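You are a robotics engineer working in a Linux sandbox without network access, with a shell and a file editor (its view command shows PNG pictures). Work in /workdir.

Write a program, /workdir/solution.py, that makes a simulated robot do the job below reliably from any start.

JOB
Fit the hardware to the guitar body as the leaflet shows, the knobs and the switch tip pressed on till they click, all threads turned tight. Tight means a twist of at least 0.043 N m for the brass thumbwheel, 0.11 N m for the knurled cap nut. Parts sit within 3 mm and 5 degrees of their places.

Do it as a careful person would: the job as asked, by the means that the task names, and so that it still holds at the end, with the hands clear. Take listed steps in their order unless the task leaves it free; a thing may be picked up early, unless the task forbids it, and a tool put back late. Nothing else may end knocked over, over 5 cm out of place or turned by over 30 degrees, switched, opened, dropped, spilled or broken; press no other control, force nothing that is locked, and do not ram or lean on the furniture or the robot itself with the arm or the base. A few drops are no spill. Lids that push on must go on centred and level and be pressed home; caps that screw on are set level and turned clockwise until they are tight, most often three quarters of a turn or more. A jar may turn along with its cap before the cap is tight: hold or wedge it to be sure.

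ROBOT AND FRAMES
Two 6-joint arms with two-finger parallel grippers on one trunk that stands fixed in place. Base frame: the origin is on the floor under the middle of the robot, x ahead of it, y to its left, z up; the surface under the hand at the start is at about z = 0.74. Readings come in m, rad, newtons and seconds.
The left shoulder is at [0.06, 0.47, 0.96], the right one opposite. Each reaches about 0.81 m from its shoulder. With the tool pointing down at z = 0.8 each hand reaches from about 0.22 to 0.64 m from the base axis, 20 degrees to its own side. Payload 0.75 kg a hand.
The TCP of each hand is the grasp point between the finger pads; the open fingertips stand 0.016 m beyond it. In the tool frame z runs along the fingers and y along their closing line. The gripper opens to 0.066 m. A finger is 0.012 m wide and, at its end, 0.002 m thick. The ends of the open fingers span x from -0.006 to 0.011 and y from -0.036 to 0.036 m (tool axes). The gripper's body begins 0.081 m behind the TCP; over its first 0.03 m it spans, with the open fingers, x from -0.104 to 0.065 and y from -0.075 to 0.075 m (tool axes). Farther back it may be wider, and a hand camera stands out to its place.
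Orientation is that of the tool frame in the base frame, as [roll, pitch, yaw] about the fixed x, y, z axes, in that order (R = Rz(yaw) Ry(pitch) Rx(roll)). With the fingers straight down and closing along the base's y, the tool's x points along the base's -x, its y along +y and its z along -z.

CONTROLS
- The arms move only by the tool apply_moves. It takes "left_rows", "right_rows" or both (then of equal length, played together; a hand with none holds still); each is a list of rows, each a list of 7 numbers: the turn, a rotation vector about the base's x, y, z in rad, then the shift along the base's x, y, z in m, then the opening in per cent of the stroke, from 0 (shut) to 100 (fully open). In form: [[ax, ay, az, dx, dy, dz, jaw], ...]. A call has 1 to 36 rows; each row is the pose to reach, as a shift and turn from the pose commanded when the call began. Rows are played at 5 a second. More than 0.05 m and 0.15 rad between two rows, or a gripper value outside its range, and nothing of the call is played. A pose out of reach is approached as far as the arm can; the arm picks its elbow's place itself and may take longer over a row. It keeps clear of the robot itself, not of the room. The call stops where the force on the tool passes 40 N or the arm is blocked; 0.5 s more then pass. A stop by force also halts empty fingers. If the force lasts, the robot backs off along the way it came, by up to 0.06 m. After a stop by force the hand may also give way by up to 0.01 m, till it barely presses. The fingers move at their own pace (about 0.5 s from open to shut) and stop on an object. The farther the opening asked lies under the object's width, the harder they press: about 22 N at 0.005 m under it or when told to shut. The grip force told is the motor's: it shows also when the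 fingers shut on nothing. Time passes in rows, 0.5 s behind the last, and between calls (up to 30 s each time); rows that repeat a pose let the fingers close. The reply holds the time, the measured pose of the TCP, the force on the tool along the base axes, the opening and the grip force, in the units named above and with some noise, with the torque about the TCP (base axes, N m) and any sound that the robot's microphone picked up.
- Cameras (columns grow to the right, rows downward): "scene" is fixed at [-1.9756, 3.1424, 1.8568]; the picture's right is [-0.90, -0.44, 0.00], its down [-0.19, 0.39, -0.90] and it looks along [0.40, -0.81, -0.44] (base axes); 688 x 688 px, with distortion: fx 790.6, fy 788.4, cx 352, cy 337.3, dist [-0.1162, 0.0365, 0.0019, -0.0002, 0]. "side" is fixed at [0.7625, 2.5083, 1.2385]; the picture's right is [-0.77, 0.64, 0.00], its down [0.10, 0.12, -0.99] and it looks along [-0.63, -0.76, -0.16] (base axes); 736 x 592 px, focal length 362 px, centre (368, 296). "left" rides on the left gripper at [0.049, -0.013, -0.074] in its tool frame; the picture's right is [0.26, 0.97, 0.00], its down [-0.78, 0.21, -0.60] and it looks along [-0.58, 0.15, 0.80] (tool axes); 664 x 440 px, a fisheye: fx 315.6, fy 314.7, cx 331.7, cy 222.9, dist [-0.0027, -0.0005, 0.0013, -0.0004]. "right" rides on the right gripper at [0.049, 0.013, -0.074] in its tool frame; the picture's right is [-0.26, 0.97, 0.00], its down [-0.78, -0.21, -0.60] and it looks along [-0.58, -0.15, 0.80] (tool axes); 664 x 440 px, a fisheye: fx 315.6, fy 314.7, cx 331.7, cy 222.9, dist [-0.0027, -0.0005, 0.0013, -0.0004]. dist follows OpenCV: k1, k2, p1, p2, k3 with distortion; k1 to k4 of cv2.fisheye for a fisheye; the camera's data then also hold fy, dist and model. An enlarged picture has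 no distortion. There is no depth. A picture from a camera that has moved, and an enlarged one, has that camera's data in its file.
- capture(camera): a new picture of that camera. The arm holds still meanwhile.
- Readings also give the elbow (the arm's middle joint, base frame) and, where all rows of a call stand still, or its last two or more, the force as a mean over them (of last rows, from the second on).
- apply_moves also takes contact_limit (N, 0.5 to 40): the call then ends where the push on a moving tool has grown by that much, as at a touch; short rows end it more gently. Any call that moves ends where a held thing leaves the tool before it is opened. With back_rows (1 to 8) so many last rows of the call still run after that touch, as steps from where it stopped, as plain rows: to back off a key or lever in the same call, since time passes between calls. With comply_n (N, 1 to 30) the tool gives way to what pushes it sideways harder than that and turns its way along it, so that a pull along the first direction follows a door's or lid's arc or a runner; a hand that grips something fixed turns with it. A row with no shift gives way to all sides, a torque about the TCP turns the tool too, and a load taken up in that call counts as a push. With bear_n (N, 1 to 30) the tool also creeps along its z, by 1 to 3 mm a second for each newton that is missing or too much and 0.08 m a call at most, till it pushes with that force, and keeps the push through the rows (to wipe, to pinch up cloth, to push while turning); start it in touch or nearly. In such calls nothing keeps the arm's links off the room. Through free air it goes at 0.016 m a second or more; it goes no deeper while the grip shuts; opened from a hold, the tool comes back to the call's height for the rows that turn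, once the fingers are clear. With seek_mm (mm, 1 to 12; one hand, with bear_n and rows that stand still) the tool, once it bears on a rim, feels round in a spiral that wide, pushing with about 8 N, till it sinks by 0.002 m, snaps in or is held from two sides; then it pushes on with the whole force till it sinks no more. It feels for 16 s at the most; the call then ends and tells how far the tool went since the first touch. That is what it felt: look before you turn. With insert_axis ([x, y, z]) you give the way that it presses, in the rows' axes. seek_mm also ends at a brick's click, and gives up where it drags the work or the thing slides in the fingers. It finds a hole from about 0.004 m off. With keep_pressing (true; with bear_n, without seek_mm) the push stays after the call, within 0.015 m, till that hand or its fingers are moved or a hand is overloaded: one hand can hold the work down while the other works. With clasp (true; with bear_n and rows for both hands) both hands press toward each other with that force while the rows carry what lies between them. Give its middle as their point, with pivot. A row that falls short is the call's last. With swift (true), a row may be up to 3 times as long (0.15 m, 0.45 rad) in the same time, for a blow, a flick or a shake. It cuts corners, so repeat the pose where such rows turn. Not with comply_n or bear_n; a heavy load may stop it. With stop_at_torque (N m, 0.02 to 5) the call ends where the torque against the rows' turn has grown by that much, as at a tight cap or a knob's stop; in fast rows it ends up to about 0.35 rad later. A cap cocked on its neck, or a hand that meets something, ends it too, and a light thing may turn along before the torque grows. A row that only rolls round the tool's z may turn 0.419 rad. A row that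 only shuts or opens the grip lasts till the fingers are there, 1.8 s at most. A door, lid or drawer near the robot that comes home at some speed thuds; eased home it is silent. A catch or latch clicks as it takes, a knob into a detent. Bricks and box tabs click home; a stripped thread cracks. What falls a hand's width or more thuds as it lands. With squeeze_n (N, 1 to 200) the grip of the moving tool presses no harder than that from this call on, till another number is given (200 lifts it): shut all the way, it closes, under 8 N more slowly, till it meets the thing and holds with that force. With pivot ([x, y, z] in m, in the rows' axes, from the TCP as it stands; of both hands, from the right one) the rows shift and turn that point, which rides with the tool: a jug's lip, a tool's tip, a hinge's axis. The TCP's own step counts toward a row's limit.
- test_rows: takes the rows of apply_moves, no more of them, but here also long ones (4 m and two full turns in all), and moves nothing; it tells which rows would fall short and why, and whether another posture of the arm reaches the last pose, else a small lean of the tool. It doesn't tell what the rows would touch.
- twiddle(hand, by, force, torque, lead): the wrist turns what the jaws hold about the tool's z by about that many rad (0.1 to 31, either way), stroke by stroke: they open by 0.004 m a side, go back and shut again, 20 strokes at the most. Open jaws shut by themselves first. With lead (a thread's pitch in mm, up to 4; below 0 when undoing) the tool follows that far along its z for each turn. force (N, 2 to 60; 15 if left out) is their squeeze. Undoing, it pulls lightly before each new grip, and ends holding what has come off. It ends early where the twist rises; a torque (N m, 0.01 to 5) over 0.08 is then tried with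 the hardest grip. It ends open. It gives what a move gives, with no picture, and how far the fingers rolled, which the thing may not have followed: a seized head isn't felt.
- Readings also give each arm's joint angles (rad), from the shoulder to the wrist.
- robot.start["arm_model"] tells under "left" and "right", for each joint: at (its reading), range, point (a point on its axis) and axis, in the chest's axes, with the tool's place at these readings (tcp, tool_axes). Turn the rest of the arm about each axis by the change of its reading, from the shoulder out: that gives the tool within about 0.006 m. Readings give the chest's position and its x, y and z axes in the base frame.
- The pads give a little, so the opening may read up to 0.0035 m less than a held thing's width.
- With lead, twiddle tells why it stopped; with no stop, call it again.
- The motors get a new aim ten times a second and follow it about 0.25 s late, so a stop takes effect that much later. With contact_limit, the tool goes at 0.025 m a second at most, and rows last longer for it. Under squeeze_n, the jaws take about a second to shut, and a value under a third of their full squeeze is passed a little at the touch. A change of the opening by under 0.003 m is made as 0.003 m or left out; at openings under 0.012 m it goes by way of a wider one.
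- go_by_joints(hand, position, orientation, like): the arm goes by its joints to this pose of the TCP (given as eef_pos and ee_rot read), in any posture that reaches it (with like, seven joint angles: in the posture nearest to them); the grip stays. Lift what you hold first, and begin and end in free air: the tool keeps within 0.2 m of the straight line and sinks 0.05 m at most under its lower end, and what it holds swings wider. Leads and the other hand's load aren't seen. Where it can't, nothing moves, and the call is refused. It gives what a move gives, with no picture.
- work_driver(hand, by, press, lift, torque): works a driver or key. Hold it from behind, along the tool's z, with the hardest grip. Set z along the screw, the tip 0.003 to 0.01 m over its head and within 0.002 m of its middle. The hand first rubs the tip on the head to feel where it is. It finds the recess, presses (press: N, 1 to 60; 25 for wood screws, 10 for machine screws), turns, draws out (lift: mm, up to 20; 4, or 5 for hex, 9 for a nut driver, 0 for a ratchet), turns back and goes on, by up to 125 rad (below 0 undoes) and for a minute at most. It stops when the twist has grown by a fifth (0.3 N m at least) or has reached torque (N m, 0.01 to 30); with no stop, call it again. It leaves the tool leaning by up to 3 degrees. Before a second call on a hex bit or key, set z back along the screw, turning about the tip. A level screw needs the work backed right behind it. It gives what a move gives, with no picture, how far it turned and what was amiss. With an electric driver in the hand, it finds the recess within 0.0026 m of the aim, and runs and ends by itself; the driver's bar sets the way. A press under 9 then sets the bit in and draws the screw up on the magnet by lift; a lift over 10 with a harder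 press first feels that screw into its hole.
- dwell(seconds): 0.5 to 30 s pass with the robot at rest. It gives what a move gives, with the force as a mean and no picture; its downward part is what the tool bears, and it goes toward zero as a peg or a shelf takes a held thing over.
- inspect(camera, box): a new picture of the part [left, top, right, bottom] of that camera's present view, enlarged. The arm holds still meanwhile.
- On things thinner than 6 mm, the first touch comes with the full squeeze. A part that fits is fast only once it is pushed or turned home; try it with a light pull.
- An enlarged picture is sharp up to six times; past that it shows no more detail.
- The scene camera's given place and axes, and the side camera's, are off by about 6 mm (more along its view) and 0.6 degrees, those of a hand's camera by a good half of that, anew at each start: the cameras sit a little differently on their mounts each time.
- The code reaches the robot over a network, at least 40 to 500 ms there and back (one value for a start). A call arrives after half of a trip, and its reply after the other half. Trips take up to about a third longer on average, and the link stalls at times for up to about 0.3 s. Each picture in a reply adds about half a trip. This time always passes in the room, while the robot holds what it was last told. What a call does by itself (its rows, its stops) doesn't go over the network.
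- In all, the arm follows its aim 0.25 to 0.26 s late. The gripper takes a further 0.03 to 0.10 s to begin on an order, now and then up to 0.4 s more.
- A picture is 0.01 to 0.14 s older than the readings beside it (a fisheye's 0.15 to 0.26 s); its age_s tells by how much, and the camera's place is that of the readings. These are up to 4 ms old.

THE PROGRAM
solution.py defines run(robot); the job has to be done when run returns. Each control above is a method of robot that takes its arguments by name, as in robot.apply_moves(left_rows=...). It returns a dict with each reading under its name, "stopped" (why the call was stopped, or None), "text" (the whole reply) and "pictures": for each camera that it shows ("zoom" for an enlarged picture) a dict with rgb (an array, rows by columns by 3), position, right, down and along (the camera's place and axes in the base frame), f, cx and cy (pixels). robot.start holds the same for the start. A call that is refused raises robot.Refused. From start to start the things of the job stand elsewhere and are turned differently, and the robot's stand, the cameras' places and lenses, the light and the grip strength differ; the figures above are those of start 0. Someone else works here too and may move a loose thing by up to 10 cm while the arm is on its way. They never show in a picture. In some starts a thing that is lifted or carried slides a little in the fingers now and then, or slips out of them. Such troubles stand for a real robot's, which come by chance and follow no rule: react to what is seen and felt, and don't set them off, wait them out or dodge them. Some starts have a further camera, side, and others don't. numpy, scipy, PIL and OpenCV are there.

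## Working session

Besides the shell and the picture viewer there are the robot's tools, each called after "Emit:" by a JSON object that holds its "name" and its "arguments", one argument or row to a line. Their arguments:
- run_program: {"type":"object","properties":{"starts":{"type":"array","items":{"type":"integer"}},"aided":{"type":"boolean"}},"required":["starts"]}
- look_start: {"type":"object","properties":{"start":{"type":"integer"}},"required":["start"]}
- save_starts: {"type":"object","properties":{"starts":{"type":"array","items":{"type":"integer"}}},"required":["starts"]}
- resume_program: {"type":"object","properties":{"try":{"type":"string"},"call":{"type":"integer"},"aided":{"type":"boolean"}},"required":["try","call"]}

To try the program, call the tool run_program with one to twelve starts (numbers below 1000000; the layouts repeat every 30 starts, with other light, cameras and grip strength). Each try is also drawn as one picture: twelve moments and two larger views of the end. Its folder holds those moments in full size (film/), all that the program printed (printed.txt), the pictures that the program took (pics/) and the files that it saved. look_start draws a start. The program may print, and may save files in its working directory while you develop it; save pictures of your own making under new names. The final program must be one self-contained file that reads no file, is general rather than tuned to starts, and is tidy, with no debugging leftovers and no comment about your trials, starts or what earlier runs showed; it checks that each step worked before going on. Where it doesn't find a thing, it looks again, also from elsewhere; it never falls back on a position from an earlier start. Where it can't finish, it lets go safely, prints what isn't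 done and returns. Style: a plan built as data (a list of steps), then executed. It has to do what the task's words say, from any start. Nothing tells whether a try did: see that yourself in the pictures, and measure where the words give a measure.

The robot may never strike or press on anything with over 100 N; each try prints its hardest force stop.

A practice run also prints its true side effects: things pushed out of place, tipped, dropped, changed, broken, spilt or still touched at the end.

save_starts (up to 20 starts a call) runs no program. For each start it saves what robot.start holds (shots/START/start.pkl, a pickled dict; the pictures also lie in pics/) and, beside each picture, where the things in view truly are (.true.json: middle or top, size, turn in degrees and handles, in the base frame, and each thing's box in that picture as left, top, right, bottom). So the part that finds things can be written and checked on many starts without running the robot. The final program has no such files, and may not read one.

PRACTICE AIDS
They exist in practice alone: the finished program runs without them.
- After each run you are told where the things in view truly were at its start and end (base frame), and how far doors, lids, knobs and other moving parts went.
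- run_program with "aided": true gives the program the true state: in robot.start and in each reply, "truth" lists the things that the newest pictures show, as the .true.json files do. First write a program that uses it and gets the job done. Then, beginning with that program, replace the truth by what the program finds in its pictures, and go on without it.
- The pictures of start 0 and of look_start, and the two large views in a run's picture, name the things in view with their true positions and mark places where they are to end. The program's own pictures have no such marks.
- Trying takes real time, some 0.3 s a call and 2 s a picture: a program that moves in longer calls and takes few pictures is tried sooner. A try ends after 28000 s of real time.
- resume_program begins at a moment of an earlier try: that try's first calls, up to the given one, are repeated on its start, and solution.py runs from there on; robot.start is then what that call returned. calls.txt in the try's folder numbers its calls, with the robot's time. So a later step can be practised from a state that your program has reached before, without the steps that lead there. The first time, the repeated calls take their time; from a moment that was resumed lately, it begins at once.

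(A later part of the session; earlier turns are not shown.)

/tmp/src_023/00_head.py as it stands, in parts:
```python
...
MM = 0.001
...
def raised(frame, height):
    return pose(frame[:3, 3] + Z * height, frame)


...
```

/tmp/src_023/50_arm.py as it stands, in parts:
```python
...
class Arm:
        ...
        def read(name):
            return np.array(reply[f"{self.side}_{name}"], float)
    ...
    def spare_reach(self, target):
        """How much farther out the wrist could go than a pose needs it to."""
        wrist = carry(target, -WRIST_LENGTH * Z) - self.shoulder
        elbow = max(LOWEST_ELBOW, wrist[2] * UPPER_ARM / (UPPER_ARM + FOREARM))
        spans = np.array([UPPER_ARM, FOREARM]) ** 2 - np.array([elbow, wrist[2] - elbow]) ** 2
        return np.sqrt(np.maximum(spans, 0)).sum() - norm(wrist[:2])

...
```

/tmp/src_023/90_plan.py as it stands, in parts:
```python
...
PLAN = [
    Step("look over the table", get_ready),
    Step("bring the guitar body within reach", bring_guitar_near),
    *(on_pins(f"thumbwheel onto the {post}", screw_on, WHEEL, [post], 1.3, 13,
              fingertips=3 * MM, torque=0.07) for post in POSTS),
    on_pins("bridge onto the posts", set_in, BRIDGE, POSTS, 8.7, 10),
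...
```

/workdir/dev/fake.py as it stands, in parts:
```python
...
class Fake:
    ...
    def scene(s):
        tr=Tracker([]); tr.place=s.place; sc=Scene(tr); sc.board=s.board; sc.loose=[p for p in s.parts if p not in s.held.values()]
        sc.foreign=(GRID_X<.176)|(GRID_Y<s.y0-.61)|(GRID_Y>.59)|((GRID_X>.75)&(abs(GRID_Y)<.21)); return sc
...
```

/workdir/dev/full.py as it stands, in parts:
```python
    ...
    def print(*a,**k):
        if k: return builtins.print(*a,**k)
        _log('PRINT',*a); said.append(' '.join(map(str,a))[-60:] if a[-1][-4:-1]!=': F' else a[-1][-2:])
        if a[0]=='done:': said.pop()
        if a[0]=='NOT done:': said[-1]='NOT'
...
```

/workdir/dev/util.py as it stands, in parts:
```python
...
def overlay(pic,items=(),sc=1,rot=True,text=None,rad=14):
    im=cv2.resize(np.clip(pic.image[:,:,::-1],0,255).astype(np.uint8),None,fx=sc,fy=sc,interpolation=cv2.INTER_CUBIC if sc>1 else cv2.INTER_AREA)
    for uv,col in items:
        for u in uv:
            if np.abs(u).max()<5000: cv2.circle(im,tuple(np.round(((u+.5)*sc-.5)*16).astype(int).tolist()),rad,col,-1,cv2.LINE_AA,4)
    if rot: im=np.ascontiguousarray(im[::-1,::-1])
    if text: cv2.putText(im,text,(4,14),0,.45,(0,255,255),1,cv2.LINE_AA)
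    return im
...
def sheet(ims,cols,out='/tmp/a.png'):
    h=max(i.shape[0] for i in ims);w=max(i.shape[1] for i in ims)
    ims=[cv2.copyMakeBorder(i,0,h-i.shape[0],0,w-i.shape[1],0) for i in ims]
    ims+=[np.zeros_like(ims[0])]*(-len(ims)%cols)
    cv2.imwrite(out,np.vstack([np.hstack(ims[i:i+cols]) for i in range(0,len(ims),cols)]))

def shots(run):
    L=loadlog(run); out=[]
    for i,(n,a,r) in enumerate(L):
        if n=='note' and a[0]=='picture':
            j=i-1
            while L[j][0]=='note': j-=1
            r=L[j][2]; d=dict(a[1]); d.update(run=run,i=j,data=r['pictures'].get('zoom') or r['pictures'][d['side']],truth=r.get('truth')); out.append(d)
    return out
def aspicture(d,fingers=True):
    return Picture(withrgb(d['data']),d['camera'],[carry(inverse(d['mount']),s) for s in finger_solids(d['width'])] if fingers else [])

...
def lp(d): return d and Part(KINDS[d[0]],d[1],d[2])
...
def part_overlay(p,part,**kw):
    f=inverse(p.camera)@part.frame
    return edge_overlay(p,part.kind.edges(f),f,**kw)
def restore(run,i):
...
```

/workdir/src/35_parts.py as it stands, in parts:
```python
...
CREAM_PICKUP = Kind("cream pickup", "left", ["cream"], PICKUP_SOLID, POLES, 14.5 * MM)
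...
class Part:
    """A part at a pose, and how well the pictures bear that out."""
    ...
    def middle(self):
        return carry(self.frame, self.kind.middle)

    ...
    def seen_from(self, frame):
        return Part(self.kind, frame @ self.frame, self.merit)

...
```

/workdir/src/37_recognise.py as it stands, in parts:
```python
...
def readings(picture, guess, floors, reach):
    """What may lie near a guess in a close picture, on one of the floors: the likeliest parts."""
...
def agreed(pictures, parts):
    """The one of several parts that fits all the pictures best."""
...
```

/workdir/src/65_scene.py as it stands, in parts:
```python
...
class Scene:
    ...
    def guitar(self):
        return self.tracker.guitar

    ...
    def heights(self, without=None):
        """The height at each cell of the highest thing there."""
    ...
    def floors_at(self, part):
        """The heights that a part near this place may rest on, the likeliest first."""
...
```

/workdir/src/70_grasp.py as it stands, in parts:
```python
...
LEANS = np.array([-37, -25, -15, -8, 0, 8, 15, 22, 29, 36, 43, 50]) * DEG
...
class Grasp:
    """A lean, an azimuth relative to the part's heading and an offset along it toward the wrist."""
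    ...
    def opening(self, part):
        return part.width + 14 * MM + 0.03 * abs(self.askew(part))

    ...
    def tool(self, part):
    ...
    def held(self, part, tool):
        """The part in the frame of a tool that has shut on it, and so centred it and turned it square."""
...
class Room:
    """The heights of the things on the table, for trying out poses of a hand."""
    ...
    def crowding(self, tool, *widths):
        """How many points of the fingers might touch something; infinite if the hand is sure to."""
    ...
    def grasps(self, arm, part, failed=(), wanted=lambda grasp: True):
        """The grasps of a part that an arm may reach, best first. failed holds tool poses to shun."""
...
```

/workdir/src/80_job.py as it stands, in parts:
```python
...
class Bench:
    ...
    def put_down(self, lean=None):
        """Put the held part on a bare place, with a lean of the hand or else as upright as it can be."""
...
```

```bash
cd /workdir && sed -n 713,757p runs/024_start35/out.txt | cut -c1-250; cat > t59.py <<'E'
exec(open('dev/util.py').read())
ims=[]
SS=[s for s in shots('024_start35') if 975<s['call']<1020]
for d in SS:
    p=aspicture(d)
    if d['held']: im=part_overlay(p,lp(d['held']).seen_from(d['tool']),text='%d %s'%(d['call'],d['tag']))
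    else: im=overlay(p,text='%d %s'%(d['call'],d['tag']))
    ims.append(cv2.resize(im,(440,440)))
sheet(ims,4)
E
python3 t59.py
```

```text
1679.3 #975  ==== STEP 8 cream pickup into the neck cavity
1679.3 #975  fetch> 
1679.3 #975    examine> cream pickup [530.  286.  752.5] tilt 0 head 36 m0.57 lean 0 twist 0 off 0
1701.5 #988    examine cream pickup [535.7 274.4 751.4] tilt 0 head 20 m0.77 | err [-8.3 -5.6 -1.6] ttilt 0 tyaw -69.0
1701.5 #988    pick> left cream pickup lean 0 twist 0 off 0
1710.5 #993      grip 49 -> F [ 2.3 -0.6 -0.9] T [0.02, 0.03, -0.05] w 48.8  
1711.8 #994      move miss [-0.  -0.5 -1.2] z 789.5 F [-4.   2.5  0.7] T [0.02, 0.05, -0.03] w 48.8  
1713.2 #995      move miss [ 2.1 -0.3  0.4] z 768.3 F [-2.3  1.1  1. ] T [0.04, 0.04, 0.05] w 48.8  
1714.4 #996      move miss [-0.8 -0.3 -0.5] z 769.2 F [-1.1  1.1  0. ] T [0.01, 0.09, -0.04] w 48.8  
1716.0 #997      grip 0 -> F [-1.9  1.4  0.5] T [-0.01, -0.04, -0.02] w 34.0  
1717.8 #998      move miss [0.3 0.  2.4] z 806.9 F [ 2.1 -1.2 -3. ] T [-0.01, -0.04, -0.02] w 34.0  
1717.8 #998      look_in_hand> [ 4.1  0.  30.1] rot [-0.   0.7  0. ] m0.79
1717.8 #999      look_in_hand [ 3.8  0.  30. ] rot [0.1 0.6 0. ] m0.66
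1717.8 #999    pick True
1717.8 #999  insert> 
1717.8 #999    line_up> 
1720.3 #1000      move miss [ 0.2 -0.4  3.9] z 886.1 F [ 0.1 -0.2 -3.3] T [-0.02, -0.02, 0.05] w 34.0  
1723.7 #1002      move miss [ 1.3  1.1 -0.2] z 830.2 F [ 1.1 -1.7 -0.4] T [0.06, 0.05, 0.0] w 34.0  
1723.7 #1002      look_in_hand> [ 3.8  0.  30. ] rot [0.1 0.6 0. ] m0.66
1723.7 #1003      look_in_hand [ 2.8  0.6 31.1] rot [-0.7 -0.8  0. ] m0.76
1723.7 #1004      glance_at_guitar [ 0.1 -1.   0.4] [-0. -0. -0.] place [390.1 -32.6] 320.0 true [389.7 -33.7] -40 held in G [-1.3 84.  29.2] tilt 1.6 yaw -0.5 true [ 6.4 84.6 31. ] ttilt 0 tyaw -90
1726.9 #1005    move miss [ 0.3 -0.4  0.2] z 816.7 F [-6.9  7.5 -0.6] T [-0.04, -0.07, -0.04] w 34.0  
1728.8 #1006    move miss [-2.3  0.9 -4.1] z 812.0 F [ 0.7 -0.4  6.4] T [-0.05, -0.2, 0.09] w 34.3  
1728.8 #1006    depth_in 1.4
1733.0 #1007    rub [1.  1.5] off [ 0.8 -0.   3.2] F [ 2.  -2.9 -1.8] T [0.0, 0.03, 0.04] w 34.3  
1733.0 #1007    depth_in 2.3
1737.3 #1008    rub [2.  2.5] off [ 2.2 -1.5  2. ] F [ 5.2 -7.1  0.7] T [-0.01, -0.03, -0.01] w 34.0  
1737.3 #1008    depth_in 3.5
1737.3 #1008    depth_in 3.5
1739.2 #1009    move miss [-1.9  2.1 -8.6] z 809.5 F [ 4.  -3.3  3.1] T [0.03, -0.1, -0.08] w 34.0  
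1739.2 #1009    depth_in 3.9
1741.8 #1010    rub [1.] off [ 2.4 -1.9  8.5] F [ 4.7 -4.9  4.1] T [0.02, -0.17, 0.06] w 34.0  
1743.6 #1011    move miss [-1.9  1.2 -7.4] z 806.3 F [-5.5  5.   7.2] T [-0.16, -0.26, 0.0] w 34.3  
1743.6 #1011    depth_in 7.1
1746.3 #1012    rub [1.] off [ 2.1 -1.4  7.4] F [ 1.1 -2.   2. ] T [0.15, -0.08, -0.14] w 34.3  
1748.2 #1013    move miss [-1.6  0.8 -7.2] z 803.6 F [ 1.9 -1.  10.4] T [0.06, -0.09, -0.11] w 34.3  
1748.2 #1013    depth_in 9.8
1753.4 #1018  glance_at_guitar [-0.  -0.2 -0.3] [ 0.  0. -0.] place [390.2 -33. ] 320.0 true [389.7 -33.7] -40
1753.4 #1019  seen_at_seat inf | true off [12.1  1.5] foot -14 tilt 11
1759.7 #1023  glance_at_guitar [-0.8 -0.9 -0.2] [-0.   0.1 -0. ] place [389.7 -33.6] 319.9 true [389.7 -33.7] -40
1759.7 #1024  seen_at_seat inf | true off [12.1  1.5] foot -14 tilt 11
1767.5 #1028  glance_at_guitar [ 0.5  0.5 -0.4] [-0.2 -0.  -0. ] place [389.9 -33.3] 319.9 true [389.7 -33.7] -40
1767.5 #1029  seen_at_seat inf | true off [12.1  1.5] foot -14 tilt 11
1767.5 #1029  PRINT cream pickup into the neck cavity: the cream pickup is not home
1767.5 #1029  recover> 
```

View /tmp/a.png

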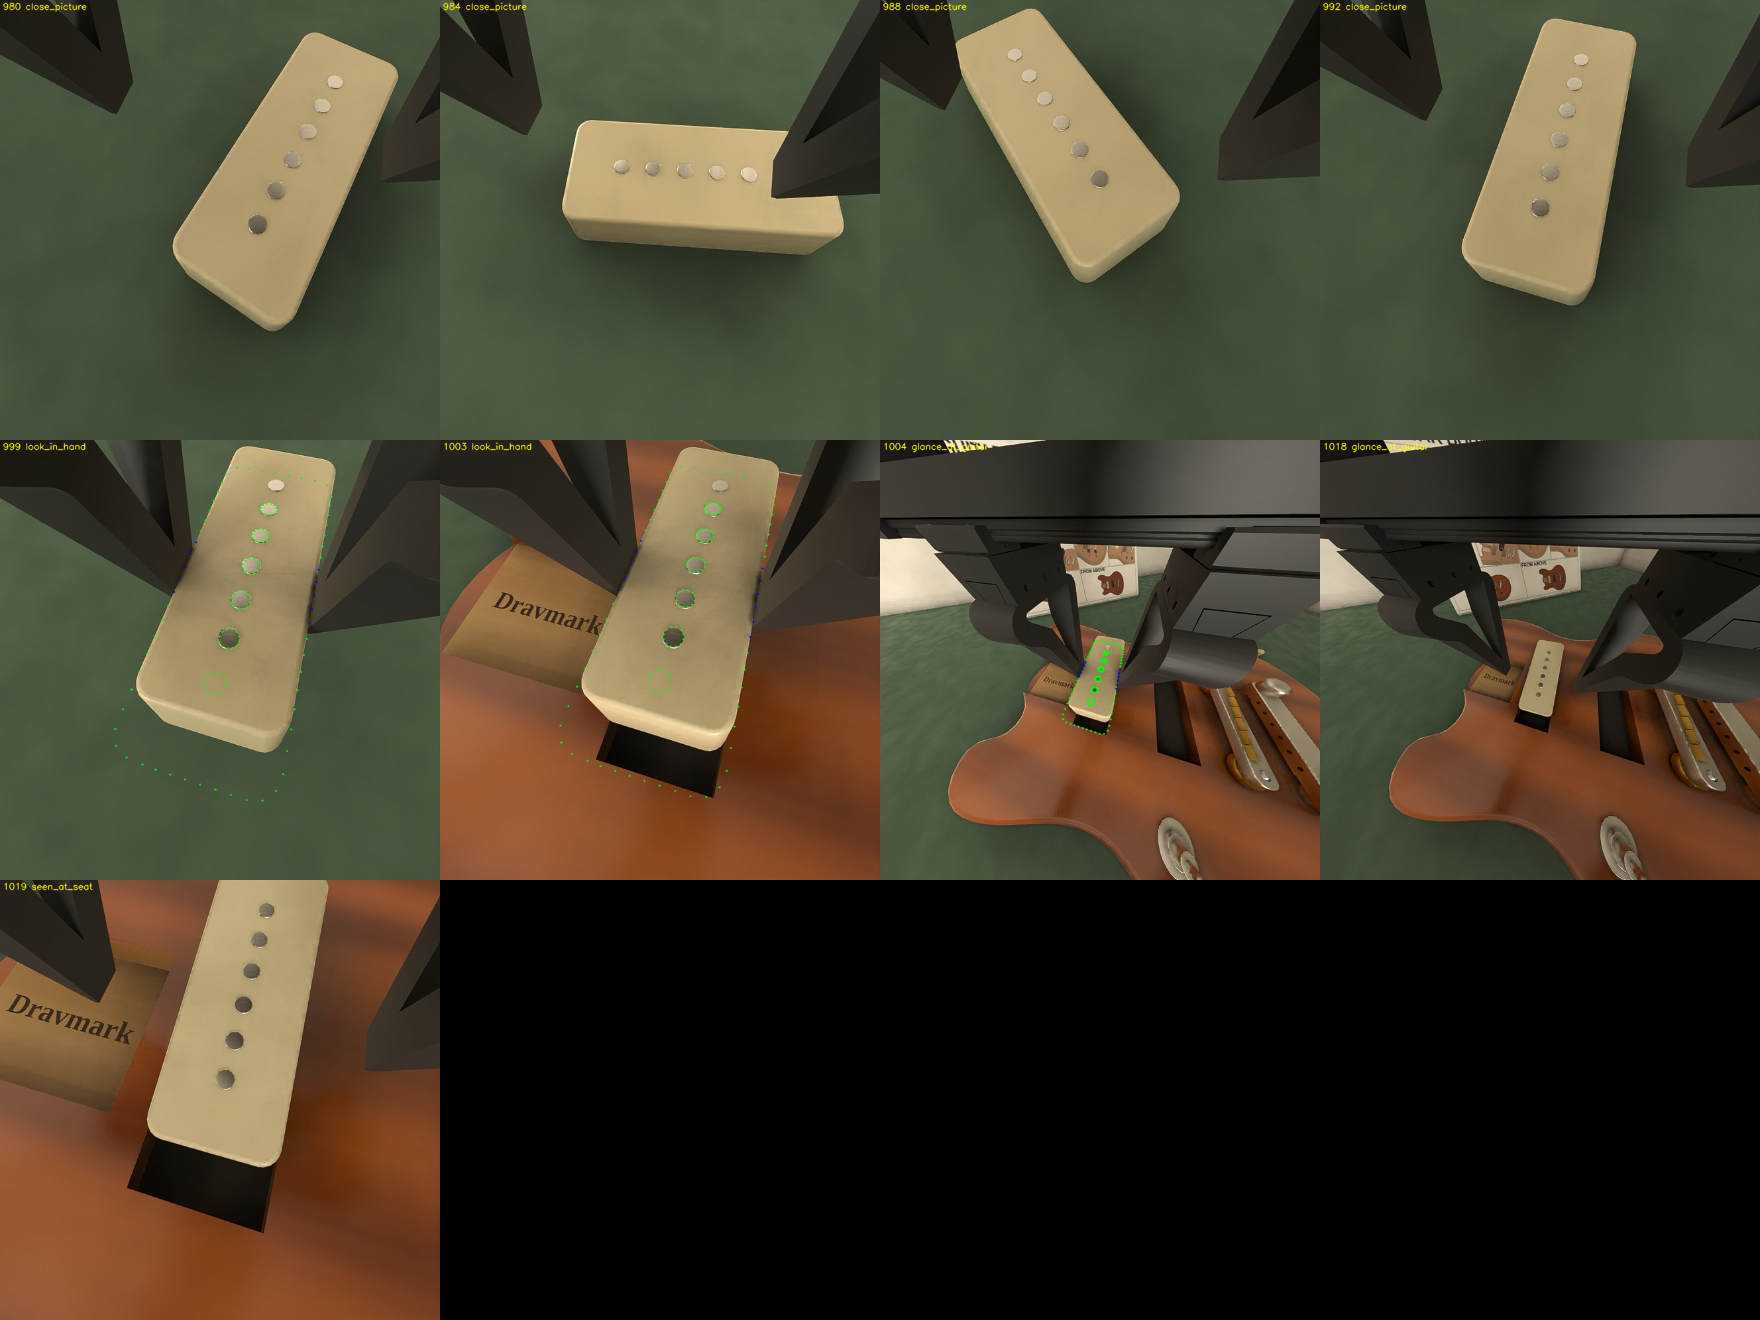

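```bash
cd /workdir && awk '/==== STEP 3/{f=1} f' runs/024_start39/out.txt | grep -v "glance_at\|look_in_hand" | cut -c1-230 | tail -75; awk '/==== STEP 12/{f=1} f' runs/024_start36/out.txt | grep  "PRINT\|seen_at\|examine\|update" | cut -c1-200 | head -24
```

```text
 404.8 #279    survey> 
 419.3 #294    update knob 638 -408 m0.86; knob 596 -262 m0.85; switch tip 378 -250 m0.85; cap nut 586 -322 m0.81; cap nut 636 -456 m0.79; switch tip 628 124 m0.34; switch tip 640 92 m0.33; switch tip 548 116 m0.32; switch tip 484
 419.3 #294    look_if_left_on> 
 429.7 #296      move miss [-1.3  0.5 -0.6] z 834.3 F [ 0.6 -0.4  1.2] T [-0.05, 0.06, 0.01] w 66.1  
 430.7 #299      seen_at_seat inf | true off [0.8 1.9] foot 9 tilt 37
 432.9 #300      move miss [-1.3 -0.8  1.5] z 888.5 F [ 0.4  0.3 -1.8] T [0.04, -0.05, 0.0] w 66.1  
 436.2 #302      move miss [0.9 1.  0.9] z 836.0 F [-0.9 -0.5  1.1] T [0.02, -0.01, 0.0] w 66.1  
 436.2 #304      seen_at_seat inf | true off [0.8 1.9] foot 9 tilt 37
 438.6 #305      move miss [-0.7 -1.3  2. ] z 902.8 F [ 0.7  0.  -1.4] T [0.04, -0.01, 0.03] w 66.1  
 442.9 #307      move miss [ 0.1  0.1 -0. ] z 836.9 F [-1.   0.1  1.3] T [-0.04, 0.04, -0.03] w 66.1  
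 442.9 #309      seen_at_seat inf | true off [0.8 1.9] foot 9 tilt 37
 442.9 #309      examine> thumbwheel [396.3 -83.5 795.8] tilt 0 head 0 m1.00 None
 462.8 #321      examine thumbwheel [398.  -83.2 799.3] tilt 36 head 9 m1.09 | err [ 1.   2.8 -0.7] ttilt 37 tyaw 102.0
 462.8 #321  fetch> 
 462.8 #321    examine> thumbwheel [398.  -83.2 799.3] tilt 36 head 9 m1.09 None
 484.3 #333    examine thumbwheel [398.1 -83.  799.4] tilt 36 head 10 m1.13 | err [ 1.1  3.  -0.6] ttilt 37 tyaw 102.0
 484.3 #333    restage> 
 484.3 #333      pick> right thumbwheel lean 0 twist 0 off 0
 494.4 #338        grip 33 -> F [ 1.4  1.3 -0.1] T [-0.07, 0.05, 0.0] w 32.9  
 495.4 #339        move miss [0.1 0.1 1.6] z 829.3 F [-0.4 -0.6 -0.3] T [0.04, 0.0, 0.01] w 32.9  
 496.7 #340        move miss [ 0.3 -0.4 -0.2] z 811.6 F [0.2 0.3 0.6] T [-0.1, 0.01, -0.05] w 32.9  
 498.2 #341        grip 0 -> F [-0.1 -1.8  0.3] T [0.08, -0.02, 0.02] w 18.5  
 499.4 #342        move miss [0.2 0.3 0.8] z 816.5 F [ 0.2  0.5 -2.5] T [0.03, -0.05, -0.01] w 18.5  
 499.4 #342        holds_fast False
 501.1 #343        move miss [-0.3  0.1  1. ] z 855.5 F [ 0.5  1.1 -1.9] T [0.06, -0.05, 0.03] w 18.5  
 501.1 #344      pick True
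 501.1 #344      put_down> 
 502.2 #345        move miss [-0.1 -0.4  1.3] z 888.7 F [-0.1  0.7 -0.9] T [0.02, -0.02, 0.04] w 18.5  
 504.3 #346  PRINT thumbwheel onto the far post: the thumbwheel slipped out of the fingers
 504.3 #346  recover> 
 509.6 #350    study_guitar> 
 516.2 #356    survey> 
 530.6 #371    update knob 638 -408 m0.86; knob 598 -262 m0.85; thumbwheel 484 -594 m0.43; cap nut 638 -456 m0.82; cap nut 586 -322 m0.81; switch tip 378 -250 m0.79; switch tip 628 124 m0.34; switch tip 484 156 m0.34; switch tip 5
 530.6 #371    look_if_left_on> 
 540.5 #373      move miss [-0.1  0.5 -0.7] z 834.4 F [0.3 0.  1.7] T [-0.06, 0.02, 0.04] w 66.1  
 541.5 #376      seen_at_seat inf | true off [-74.3   0.6] foot 2 tilt 0
 543.7 #377      move miss [-0.5  0.2  0.5] z 889.5 F [ 1.2  0.1 -1.7] T [0.02, 0.02, 0.0] w 66.1  
 547.2 #379      move miss [0.1 0.1 0.7] z 836.2 F [0.4 0.2 1.6] T [-0.08, 0.03, 0.0] w 66.1  
 547.2 #381      seen_at_seat inf | true off [-74.3   0.6] foot 2 tilt 0
 549.4 #382      move miss [ 1.  -0.4  2.2] z 902.8 F [-0.3  0.7 -2. ] T [0.02, -0.01, 0.01] w 66.1  
 553.8 #384      move miss [-0.8  0.5 -0.8] z 837.7 F [-0.2 -0.3  0.9] T [-0.02, 0.0, 0.02] w 66.1  
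 553.8 #386      seen_at_seat inf | true off [-74.3   0.6] foot 2 tilt 0
 553.8 #386      examine> thumbwheel [396.2 -83.5 795.8] tilt 0 head 0 m1.00 None
 559.5 #390      examine None
 559.5 #390  fetch> 
 559.5 #390    examine> thumbwheel [ 484.  -594.   743.7] tilt 0 head 0 m0.43 None
 573.6 #396  PRINT thumbwheel onto the far post: the right hand was stopped on its way
 573.6 #396  recover> 
 578.2 #400    study_guitar> 
 584.9 #406    survey> 
 599.3 #421    update knob 638 -408 m0.87; knob 596 -262 m0.87; thumbwheel 484 -594 m0.44; cap nut 586 -322 m0.81; cap nut 638 -456 m0.80; switch tip 378 -250 m0.78; switch tip 628 124 m0.37; switch tip 546 118 m0.34; switch tip 6
 599.3 #421    look_if_left_on> 
 607.9 #423      move miss [-1.  -0.5  0.3] z 833.4 F [ 0.2 -0.1  1.5] T [-0.06, 0.03, 0.0] w 66.1  
 608.9 #426      seen_at_seat inf | true off [-74.3   0.6] foot 2 tilt 0
 611.2 #427      move miss [-0.8 -0.  -0.2] z 890.2 F [ 0.2 -0.4 -1.4] T [0.02, 0.02, 0.03] w 66.1  
 614.5 #429      move miss [-0.7  0.4 -1.2] z 838.1 F [-0.2 -0.8  2. ] T [-0.07, 0.04, 0.01] w 66.1  
 614.5 #431      seen_at_seat inf | true off [-74.3   0.6] foot 2 tilt 0
 616.7 #432      move miss [ 0.9  0.3 -1.2] z 905.5 F [ 0.8  0.1 -1.7] T [0.06, -0.02, 0.0] w 66.1  
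 621.0 #434      move miss [-0.9  0.2 -0.2] z 837.2 F [ 0.2 -0.4  0.9] T [-0.05, 0.06, -0.03] w 66.1  
 621.0 #436      seen_at_seat inf | true off [-74.3   0.6] foot 2 tilt 0
 621.0 #436      examine> thumbwheel [396.2 -83.5 795.8] tilt 0 head 0 m1.00 None
 626.6 #440      examine None
 626.6 #440  fetch> 
 626.6 #440    examine> thumbwheel [ 484.  -594.   743.7] tilt 0 head 0 m0.44 None
 639.4 #446  PRINT thumbwheel onto the far post: the right hand was stopped on its way
 641.8 #448  PRINT NOT done: thumbwheel onto the far post
 641.8 #448  PRINT NOT done: bridge onto the posts
 641.8 #448  PRINT NOT done: tailpiece onto the studs
 641.8 #448  PRINT NOT done: cap nut onto the near stud
 641.8 #448  PRINT NOT done: cap nut onto the far stud
 641.8 #448  PRINT NOT done: cream pickup into the neck cavity
 641.8 #448  PRINT NOT done: black pickup into the bridge cavity
 641.8 #448  PRINT NOT done: knob onto the first shaft
 641.8 #448  PRINT NOT done: knob onto the second shaft
 641.8 #448  PRINT NOT done: switch tip onto the lever
1396.3 #984    examine> switch tip [ 686.  -254.   748.3] tilt 0 head 0 m0.73 lean -25 twist 225 off 0
1402.1 #988    examine switch tip [ 685.9 -253.8  748.1] tilt 0 head 0 m1.00 | err [-6.1  5.2  0.1] ttilt 0 tyaw 103.0
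1427.4 #1009  PRINT switch tip onto the lever: FA
1452.0 #1035    update bridge 320 70 m0.56; switch tip 442 178 m0.44; switch tip 440 118 m0.41; switch tip 620 124 m0.37; switch tip 538 118 m0.36; switch tip 632 90 m0.33; switch tip 622 68 m0.31
1460.8 #1040      seen_at_seat inf | true off [-16.3  28.1] foot -1 tilt 90
1465.2 #1045      seen_at_seat inf | true off [-16.3  28.1] foot -1 tilt 90
1470.7 #1050      seen_at_seat inf | true off [-16.3  28.1] foot -1 tilt 90
1470.7 #1050      examine> switch tip [317.8  33.8 809.7] tilt 0 head 0 m1.00 None
1495.4 #1062      examine None
1495.4 #1062    examine> bridge [320.   70.  744.5] tilt 0 head 84 m0.56 None
1509.3 #1067    examine None
1518.6 #1074      update cap nut 372 -146 m0.71; cap nut 298 -100 m0.55; switch tip 318 68 m0.44
1518.6 #1074    examine> switch tip [318.   68.  748.3] tilt 0 head 0 m0.44 None
1525.6 #1077    examine None
1544.3 #1093    update bridge 320 70 m0.55; switch tip 442 180 m0.46; switch tip 442 118 m0.41; switch tip 620 124 m0.36; switch tip 540 116 m0.34; switch tip 632 98 m0.33; switch tip 628 80 m0.31
1544.3 #1093    examine> switch tip [442.  180.  748.3] tilt 0 head 0 m0.46 None
1555.0 #1097    examine None
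1564.2 #1104      update cap nut 372 -144 m0.53; switch tip 318 68 m0.46
1564.2 #1104    examine> switch tip [318.   68.  748.3] tilt 0 head 0 m0.46 None
1569.9 #1107    examine None
1588.3 #1123    update switch tip 318 68 m0.46; cap nut 372 -144 m0.53
1588.3 #1123    examine> switch tip [318.   68.  748.3] tilt 0 head 0 m0.46 None
1595.9 #1126    examine None
1614.3 #1142    update bridge 320 70 m0.56; switch tip 444 180 m0.49; switch tip 442 118 m0.42; switch tip 618 126 m0.38; switch tip 538 118 m0.36; switch tip 626 74 m0.33; switch tip 628 114 m0.32; s
```

View /workdir/runs/024_start39/film.png

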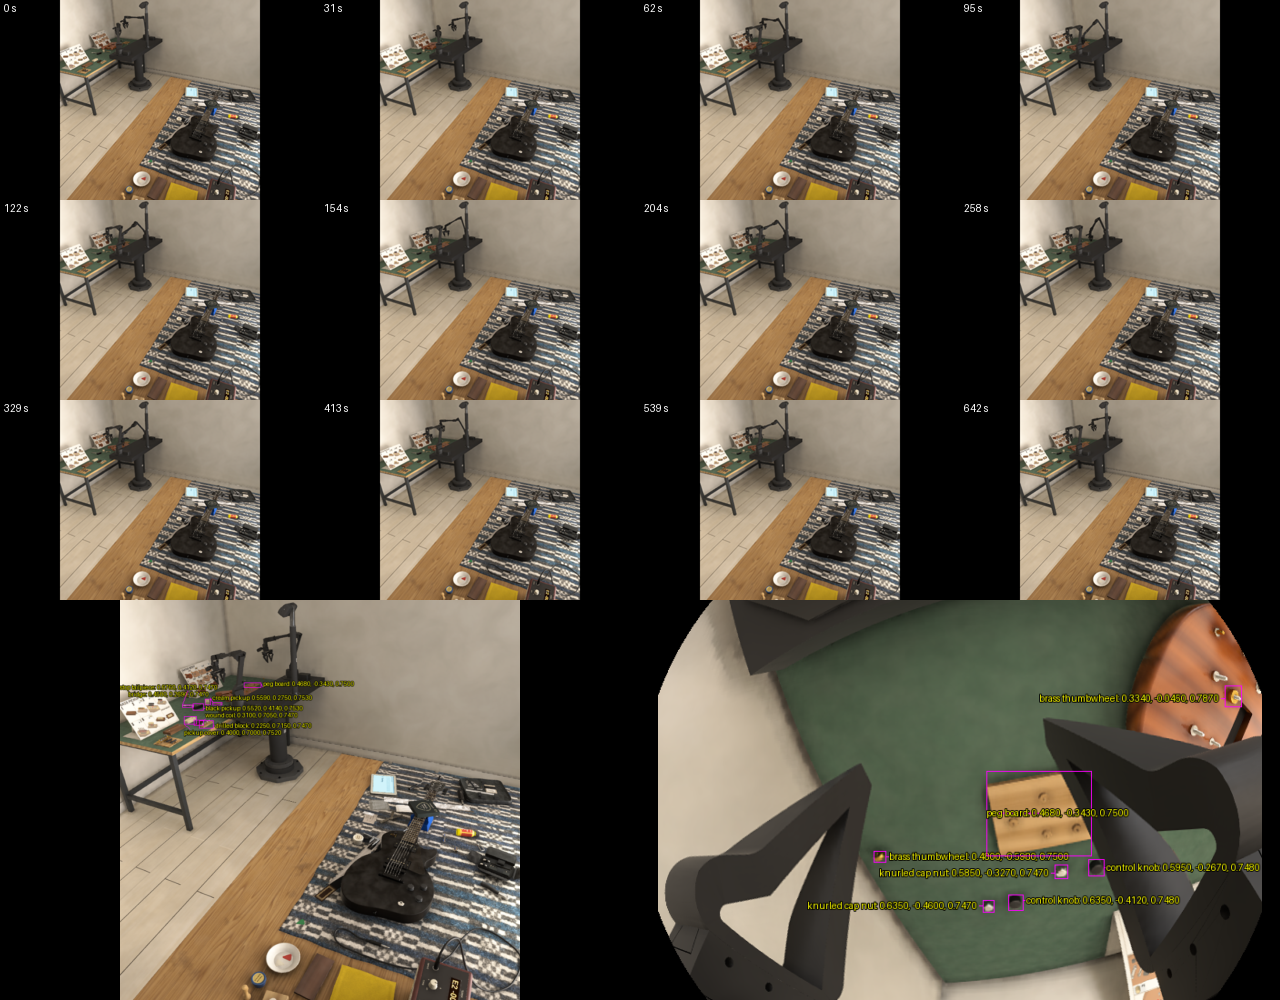

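```bash
cd /workdir && cat > t59.py <<'E'
exec(open('dev/util.py').read())
ims=[]
S={s['call']:s for s in shots('024_start35')}
for c in (542,551,593,636,646,654,682,703,709,726,440,538):
    if c not in S: c=min(k for k in S if k>=c)
    d=S[c]; p=aspicture(d); t=[t['tilt'] for t in d['truth'] if 'tailp' in t['name']]
    ims.append(cv2.resize(overlay(p,text='%d %s %s'%(c,t,d['tag'])),(440,440)))
sheet(ims,4)
E
python3 t59.py; cat src/20_hand.py | head -40; grep -n -B12 "can't follow" runs/024_start41/out.txt | cut -c1-200; cat t56.py
```

```text
# ---------------------------------------------------------------- the hand and its camera

FINGER_TIP, PAD_X = 15 * MM, 3 * MM
FINGER_SOLIDS = [np.array(corners) * MM for corners in (
    [(-1, 0, 15), (9, 0, 15), (9, 2, 15), (-30, 8, -58), (-30, 16, -58), (16, 17, -22),
     (21, 4, -38), (21, 24, -42)],
    [(27, 5, -45), (27, 26, -45), (27, 5, -57), (27, 28, -59), (15, 5, -64), (15, 36, -64),
     (-30, 8, -66), (-30, 36, -66), (21, 4, -38), (21, 24, -40)])]


def finger_solids(width):
    """Convex pieces of both fingers in the tool frame."""
    return [(solid + Y * width / 2) * (1, side, 1) for side in (1, -1) for solid in FINGER_SOLIDS]


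def finger_points(width):
    """Points all over both fingers in the tool frame."""
    up, across, out, side = np.meshgrid(np.r_[0:40:4, 40:81:8], np.linspace(0, 1, 5), (0, 0.5, 1), (1, -1))
    x = -1 - 0.4 * up + across * (10 + 0.6 * up)
    return np.stack([x, side * (width / 2 / MM + out * (2 + 0.4 * up)), 15 - up], -1).reshape(-1, 3) * MM


BODY_POINTS = np.vstack(
    [np.stack(np.meshgrid(np.linspace(-104, 65, 12), np.linspace(-75, 75, 11), -81), -1).reshape(-1, 3),
     circle((49, 0, -68), 22, around(10))]
    + [circle((0, 0, z), 60, around(16)) for z in (-130, -170, -210, -240)]) * MM


def leaning(place, lean, azimuth):
    """A tool pose whose fingers point forward along an azimuth by the lean, the camera behind them."""
    return pose(place, turn(Z * azimuth) @ turn(-Y * lean) @ DOWN)


def finger_edges(camera_side, width):
    """The finger edges that stand out against the table in the hand's camera."""
    dim = (-0.3, -1, 0)
    out = NO_EDGES
    for side in (1, -1):
        def at(x, y, z):
            return x * MM, side * (y * MM + width / 2), z * MM
593-1195.2 #743    depth_in 6.6
594-1195.2 #743    depth_in 6.6
595-1195.2 #743    depth_in 6.6
596-1195.2 #743    depth_in 6.6
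597-1196.4 #744    move miss [-0.  -0.4  1. ] z 797.2 F [-5.   6.3  1.3] T [-0.14, -0.14, 0.02] w 34.1  
598-1196.4 #744    depth_in 13.6
599-1201.8 #749  glance_at_guitar [-0.1  0.  -0.1] [-0.1  0.1  0. ] place [390.8 -29.3] 327.5 true [387.7 -31.7] -33
600-1201.8 #750  seen_at_seat -0.5 | true off [-0.5 -0.6] foot -14 tilt 0
601-1201.8 #750  PRINT done: black pickup into the bridge cavity
602-1201.8 #750  ==== STEP 10 knob onto the first shaft
603-1201.8 #750  PRINT knob onto the first shaft: FC
604-1201.8 #750  recover> 
605:1205.2 #752  PRINT knob onto the first shaft: the left hand can't follow a way
exec(open('dev/util.py').read())
import re
np.set_printoptions(precision=0)
for f in sorted(glob.glob('runs/*/out.txt')):
    T=open(f).read().splitlines()
    for k,l in enumerate(T):
        if 'slipped out' in l and 'PRINT' in l:
            run=f[5:-8]; c=int(re.search(r'#(\d+)',l)[1])
            try: L=[x for x in pickle.load(open(f'runs/{run}/log.pkl','rb')) if x[0]!='note']
            except Exception: continue
            if c>=len(L): continue
            n,kw,r=L[c]; s=kw.get('hand') or ('left' if 'left_rows' in kw else 'right')
            j=c
            while j>0 and not (L[j][0]=='apply_moves' and L[j][1].get(s+'_rows',[[0]*7])[-1][6]>0): j-=1
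            name=l.split('the ')[-2].split(' slipped')[0]
            print(run,c,name,n,'calls since open',c-j,'t',round(r['clock']-L[j][2]['clock'],1),'from',np.array(L[j][2][s+'_eef_pos'])*1000,'at',np.array(r[s+'_eef_pos'])*1000,(r['stopped'] or '')[:30])
```

View /tmp/a.png

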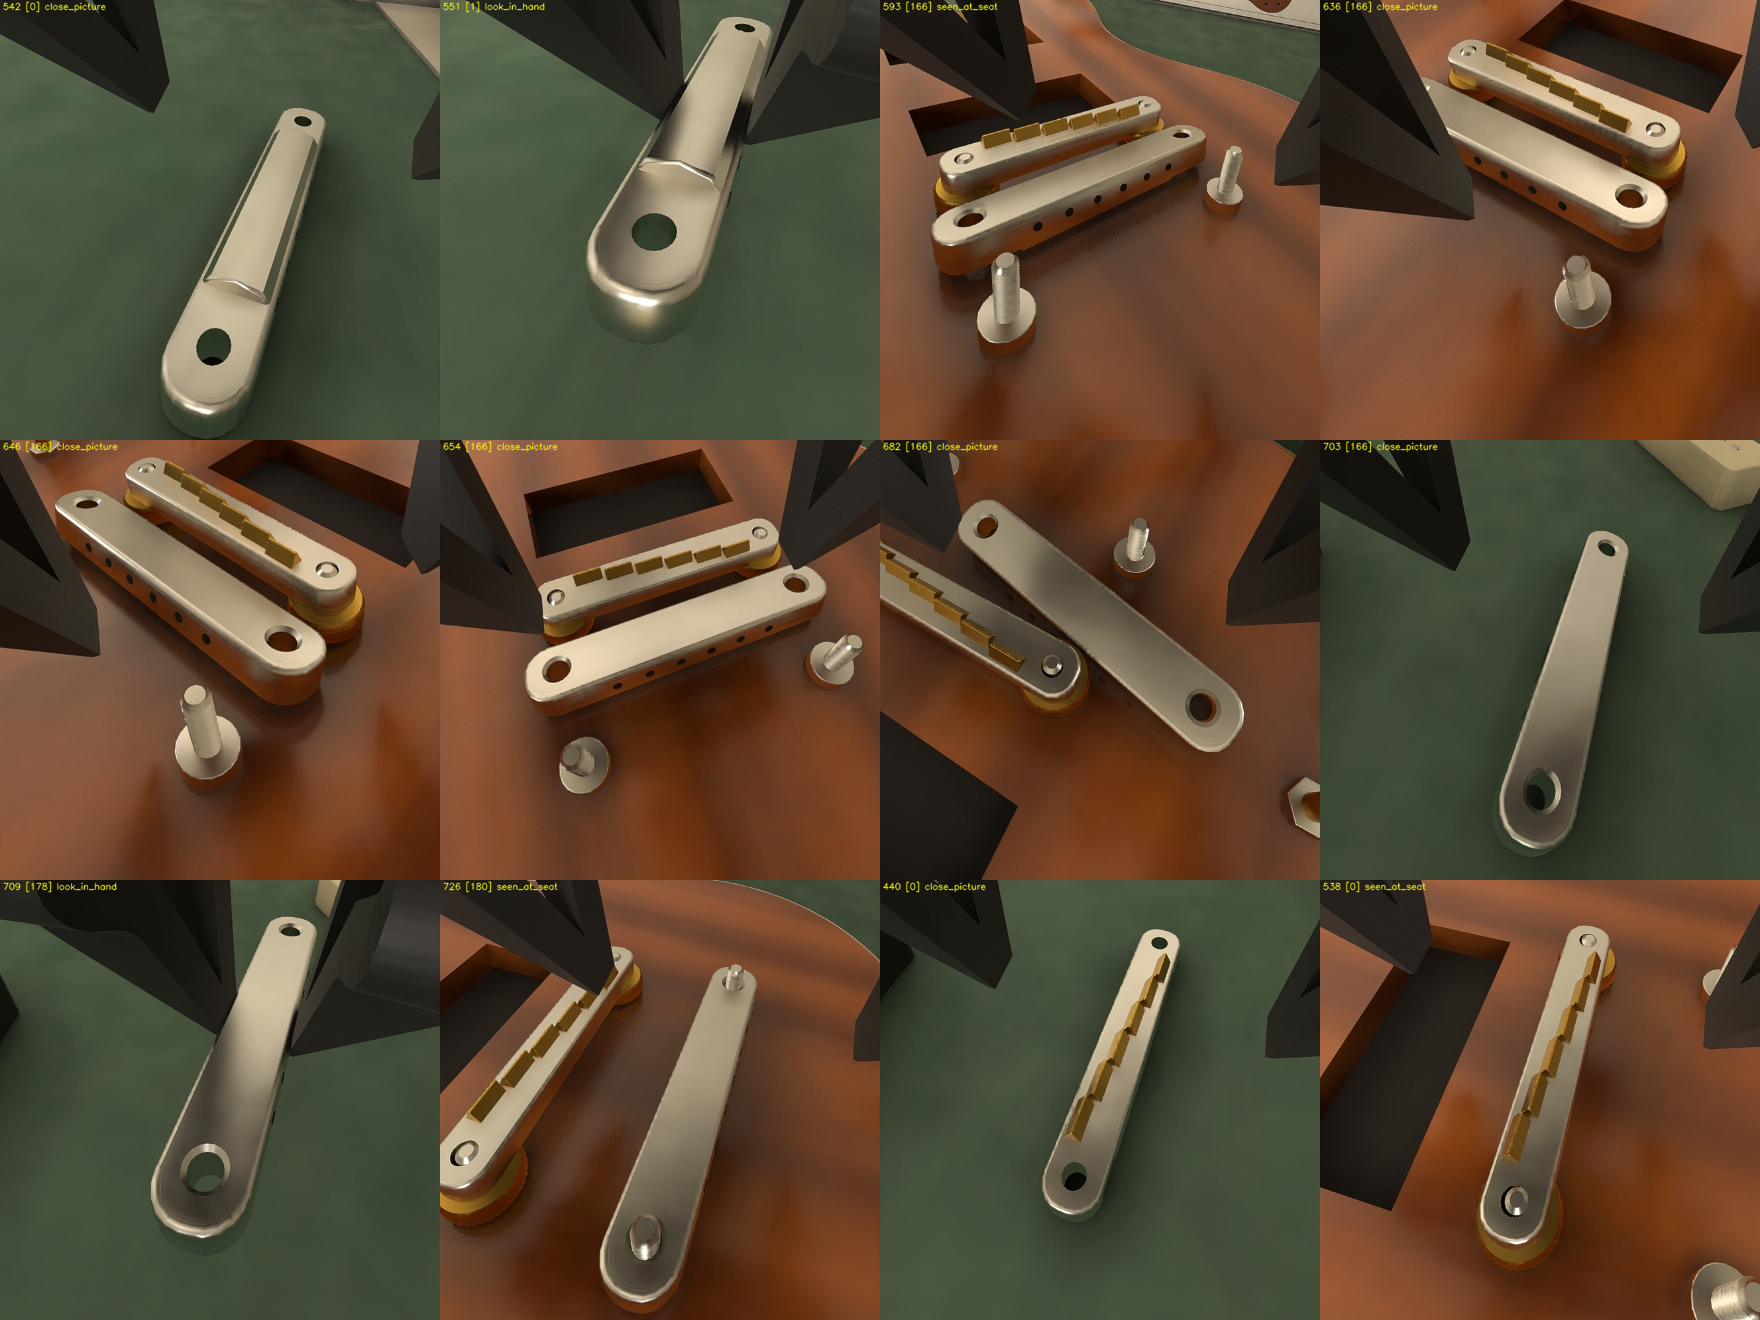

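```bash
cd /workdir && grep -n "def sight" -A32 src/10_picture.py; cat > t60.py <<'E'
exec(open('dev/util.py').read())
run='024_start35'; b=restore(run,8); S={s['call']:s for s in shots(run)}
b.tracker.place=S[1094]['place']; step=PLAN[8]; seat=b.tracker.guitar@step.seat
b.scene.loose=[p for p in b.scene.loose if p.kind is not CREAM_PICKUP]
guess=Part(step.kind,raised(seat,5*MM)); floors=b.scene.floors_at(guess); P=[];pool=[]
for c in [k for k in S if 1082<k<=1094]:
    d=S[c]; p=aspicture(d); p.cloth=d['cloth']; P.append(p); pool+=readings(p,guess,floors,10*MM)[:3]
part=agreed(P,pool); print(part.middle,part.merit,part.tilt); b.scene.loose.append(part)
room=Room(b.scene.heights(part)); arm=b.arms['left']
for side in b.arms:
  arm=b.arms[side]
  for g in islice(room.grasps(arm,part),5):
    print(side,g,room.put_down(arm,g.held(part,g.tool(part)),g.lean,b.kept_clear) is not None)
print([(p.kind.name,p.middle[:2]) for p in b.scene.loose])
for g in [Grasp(l,t) for l in LEANS[3:8] for t in (0,np.pi)]:
    t=g.tool(part); print(g,room.crowding(t,part.width,g.opening(part)),b.arms['left'].spare_reach(t))
E
python3 t60.py; grep -n "update" runs/024_start35/out.txt | tail -3 | cut -c1-400
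```

```text
59:    def sight(self, points):
60-        """Which points of the room are in clear view, and their pixels."""
61-        points = carry(inverse(self.camera), points)
62-        pixels = self.pixels(points)
63-        seen = self.shows(pixels) & (unit(points)[:, 2] > 0.5)
64-        seen[seen] = ~self.blocked(points[seen], 0.03)
65-        return seen, pixels
66-
67-
68-def outline_of(points):
69-    """Indices, in order, of the camera-frame points that make the outline of their convex hull."""
70-    flat = points[:, :2] / np.maximum(points[:, 2:], 1e-3)
71-    return cv2.convexHull((flat * 1000).astype(np.float32), returnPoints=False).ravel()
72-
73-
74-def behind(points, solid, margin):
75-    """Which points appear inside a convex solid's outline, widened by an angle."""
76-    corners = solid[outline_of(solid)]
77-    walls = unit(np.cross(corners, np.roll(corners, -1, 0)))
78-    walls *= np.sign(walls @ corners.mean(0))[:, None]
79-    return (unit(points) @ walls.T).min(1) > -margin
80-
81-
82-@dataclass
83-class Edges:
84-    """Points on edges, with the direction of each edge, its outer side and the colour inside it.
85-
86-    A colour of zero stands for any contrast."""
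87-    points: np.ndarray
88-    along: np.ndarray
89-    outward: np.ndarray
90-    colour: np.ndarray
91-
[0.454 0.023 0.788] 1.2299549396709226 0.19403011297899
left Grasp(lean=np.float64(0.13962634015954636), twist=0.0, offset=0.0, pad_x=0.003) True
left Grasp(lean=np.float64(0.0), twist=0.0, offset=0.0, pad_x=0.003) True
left Grasp(lean=np.float64(0.2617993877991494), twist=0.0, offset=0.0, pad_x=0.003) True
left Grasp(lean=np.float64(0.0), twist=3.141592653589793, offset=0.0, pad_x=0.003) True
left Grasp(lean=np.float64(0.0), twist=0.0, offset=0.008, pad_x=0.003) True
right Grasp(lean=np.float64(0.5061454830783556), twist=2.6179938779914944, offset=0.0, pad_x=0.003) True
right Grasp(lean=np.float64(0.5061454830783556), twist=0.5235987755982988, offset=0.0, pad_x=0.003) True
right Grasp(lean=np.float64(0.3839724354387525), twist=2.6179938779914944, offset=0.0, pad_x=0.003) True
right Grasp(lean=np.float64(0.3839724354387525), twist=0.5235987755982988, offset=0.0, pad_x=0.003) True
right Grasp(lean=np.float64(-0.4363323129985824), twist=-0.5235987755982988, offset=0.0, pad_x=0.003) True
[('knob', array([ 0.626, -0.468])), ('knob', array([ 0.3 , -0.38])), ('switch tip', array([ 0.388, -0.302])), ('switch tip', array([0.64, 0.09])), ('switch tip', array([0.48, 0.14])), ('switch tip', array([0.57, 0.08])), ('switch tip', array([0.56 , 0.092])), ('black pickup', array([0.426, 0.482])), ('switch tip', array([0.494, 0.15 ])), ('switch tip', array([0.47 , 0.156])), ('switch tip', array([0.43 , 0.156])), ('cream pickup', array([0.454, 0.023]))]
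Grasp(lean=np.float64(-0.13962634015954636), twist=0, offset=0.0, pad_x=0.003) 0.0 -0.026617399719997437
Grasp(lean=np.float64(-0.13962634015954636), twist=3.141592653589793, offset=0.0, pad_x=0.003) 0.0 0.037307400468070795
Grasp(lean=np.float64(0.0), twist=0, offset=0.0, pad_x=0.003) 0.0 0.00245030035490712
Grasp(lean=np.float64(0.0), twist=3.141592653589793, offset=0.0, pad_x=0.003) 0.0 0.00836783969481858
Grasp(lean=np.float64(0.13962634015954636), twist=0, offset=0.0, pad_x=0.003) 0.0 0.0315190653913997
Grasp(lean=np.float64(0.13962634015954636), twist=3.141592653589793, offset=0.0, pad_x=0.003) 0.0 -0.020764166445297105
Grasp(lean=np.float64(0.2617993877991494), twist=0, offset=0.0, pad_x=0.003) 0.0 0.05658989395737357
Grasp(lean=np.float64(0.2617993877991494), twist=3.141592653589793, offset=0.0, pad_x=0.003) 0.0 -0.04615272747412602
Grasp(lean=np.float64(0.3839724354387525), twist=0, offset=0.0, pad_x=0.003) 0.0 0.08078100666898669
Grasp(lean=np.float64(0.3839724354387525), twist=3.141592653589793, offset=0.0, pad_x=0.003) 0.0 -0.07116765073373421
762:1801.4 #1055    update cream pickup 460 22 m0.84; black pickup 430 478 m0.76; knob 626 -468 m0.85; knob 300 -380 m0.83; switch tip 388 -302 m0.79
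787:1905.6 #1119    update cream pickup 460 22 m0.84; black pickup 430 478 m0.76; knob 626 -468 m0.85; knob 300 -380 m0.83; switch tip 388 -302 m0.79
812:2008.7 #1184    update cream pickup 460 22 m0.84; black pickup 430 478 m0.75; knob 626 -468 m0.85; knob 300 -380 m0.83; switch tip 388 -302 m0.79
```

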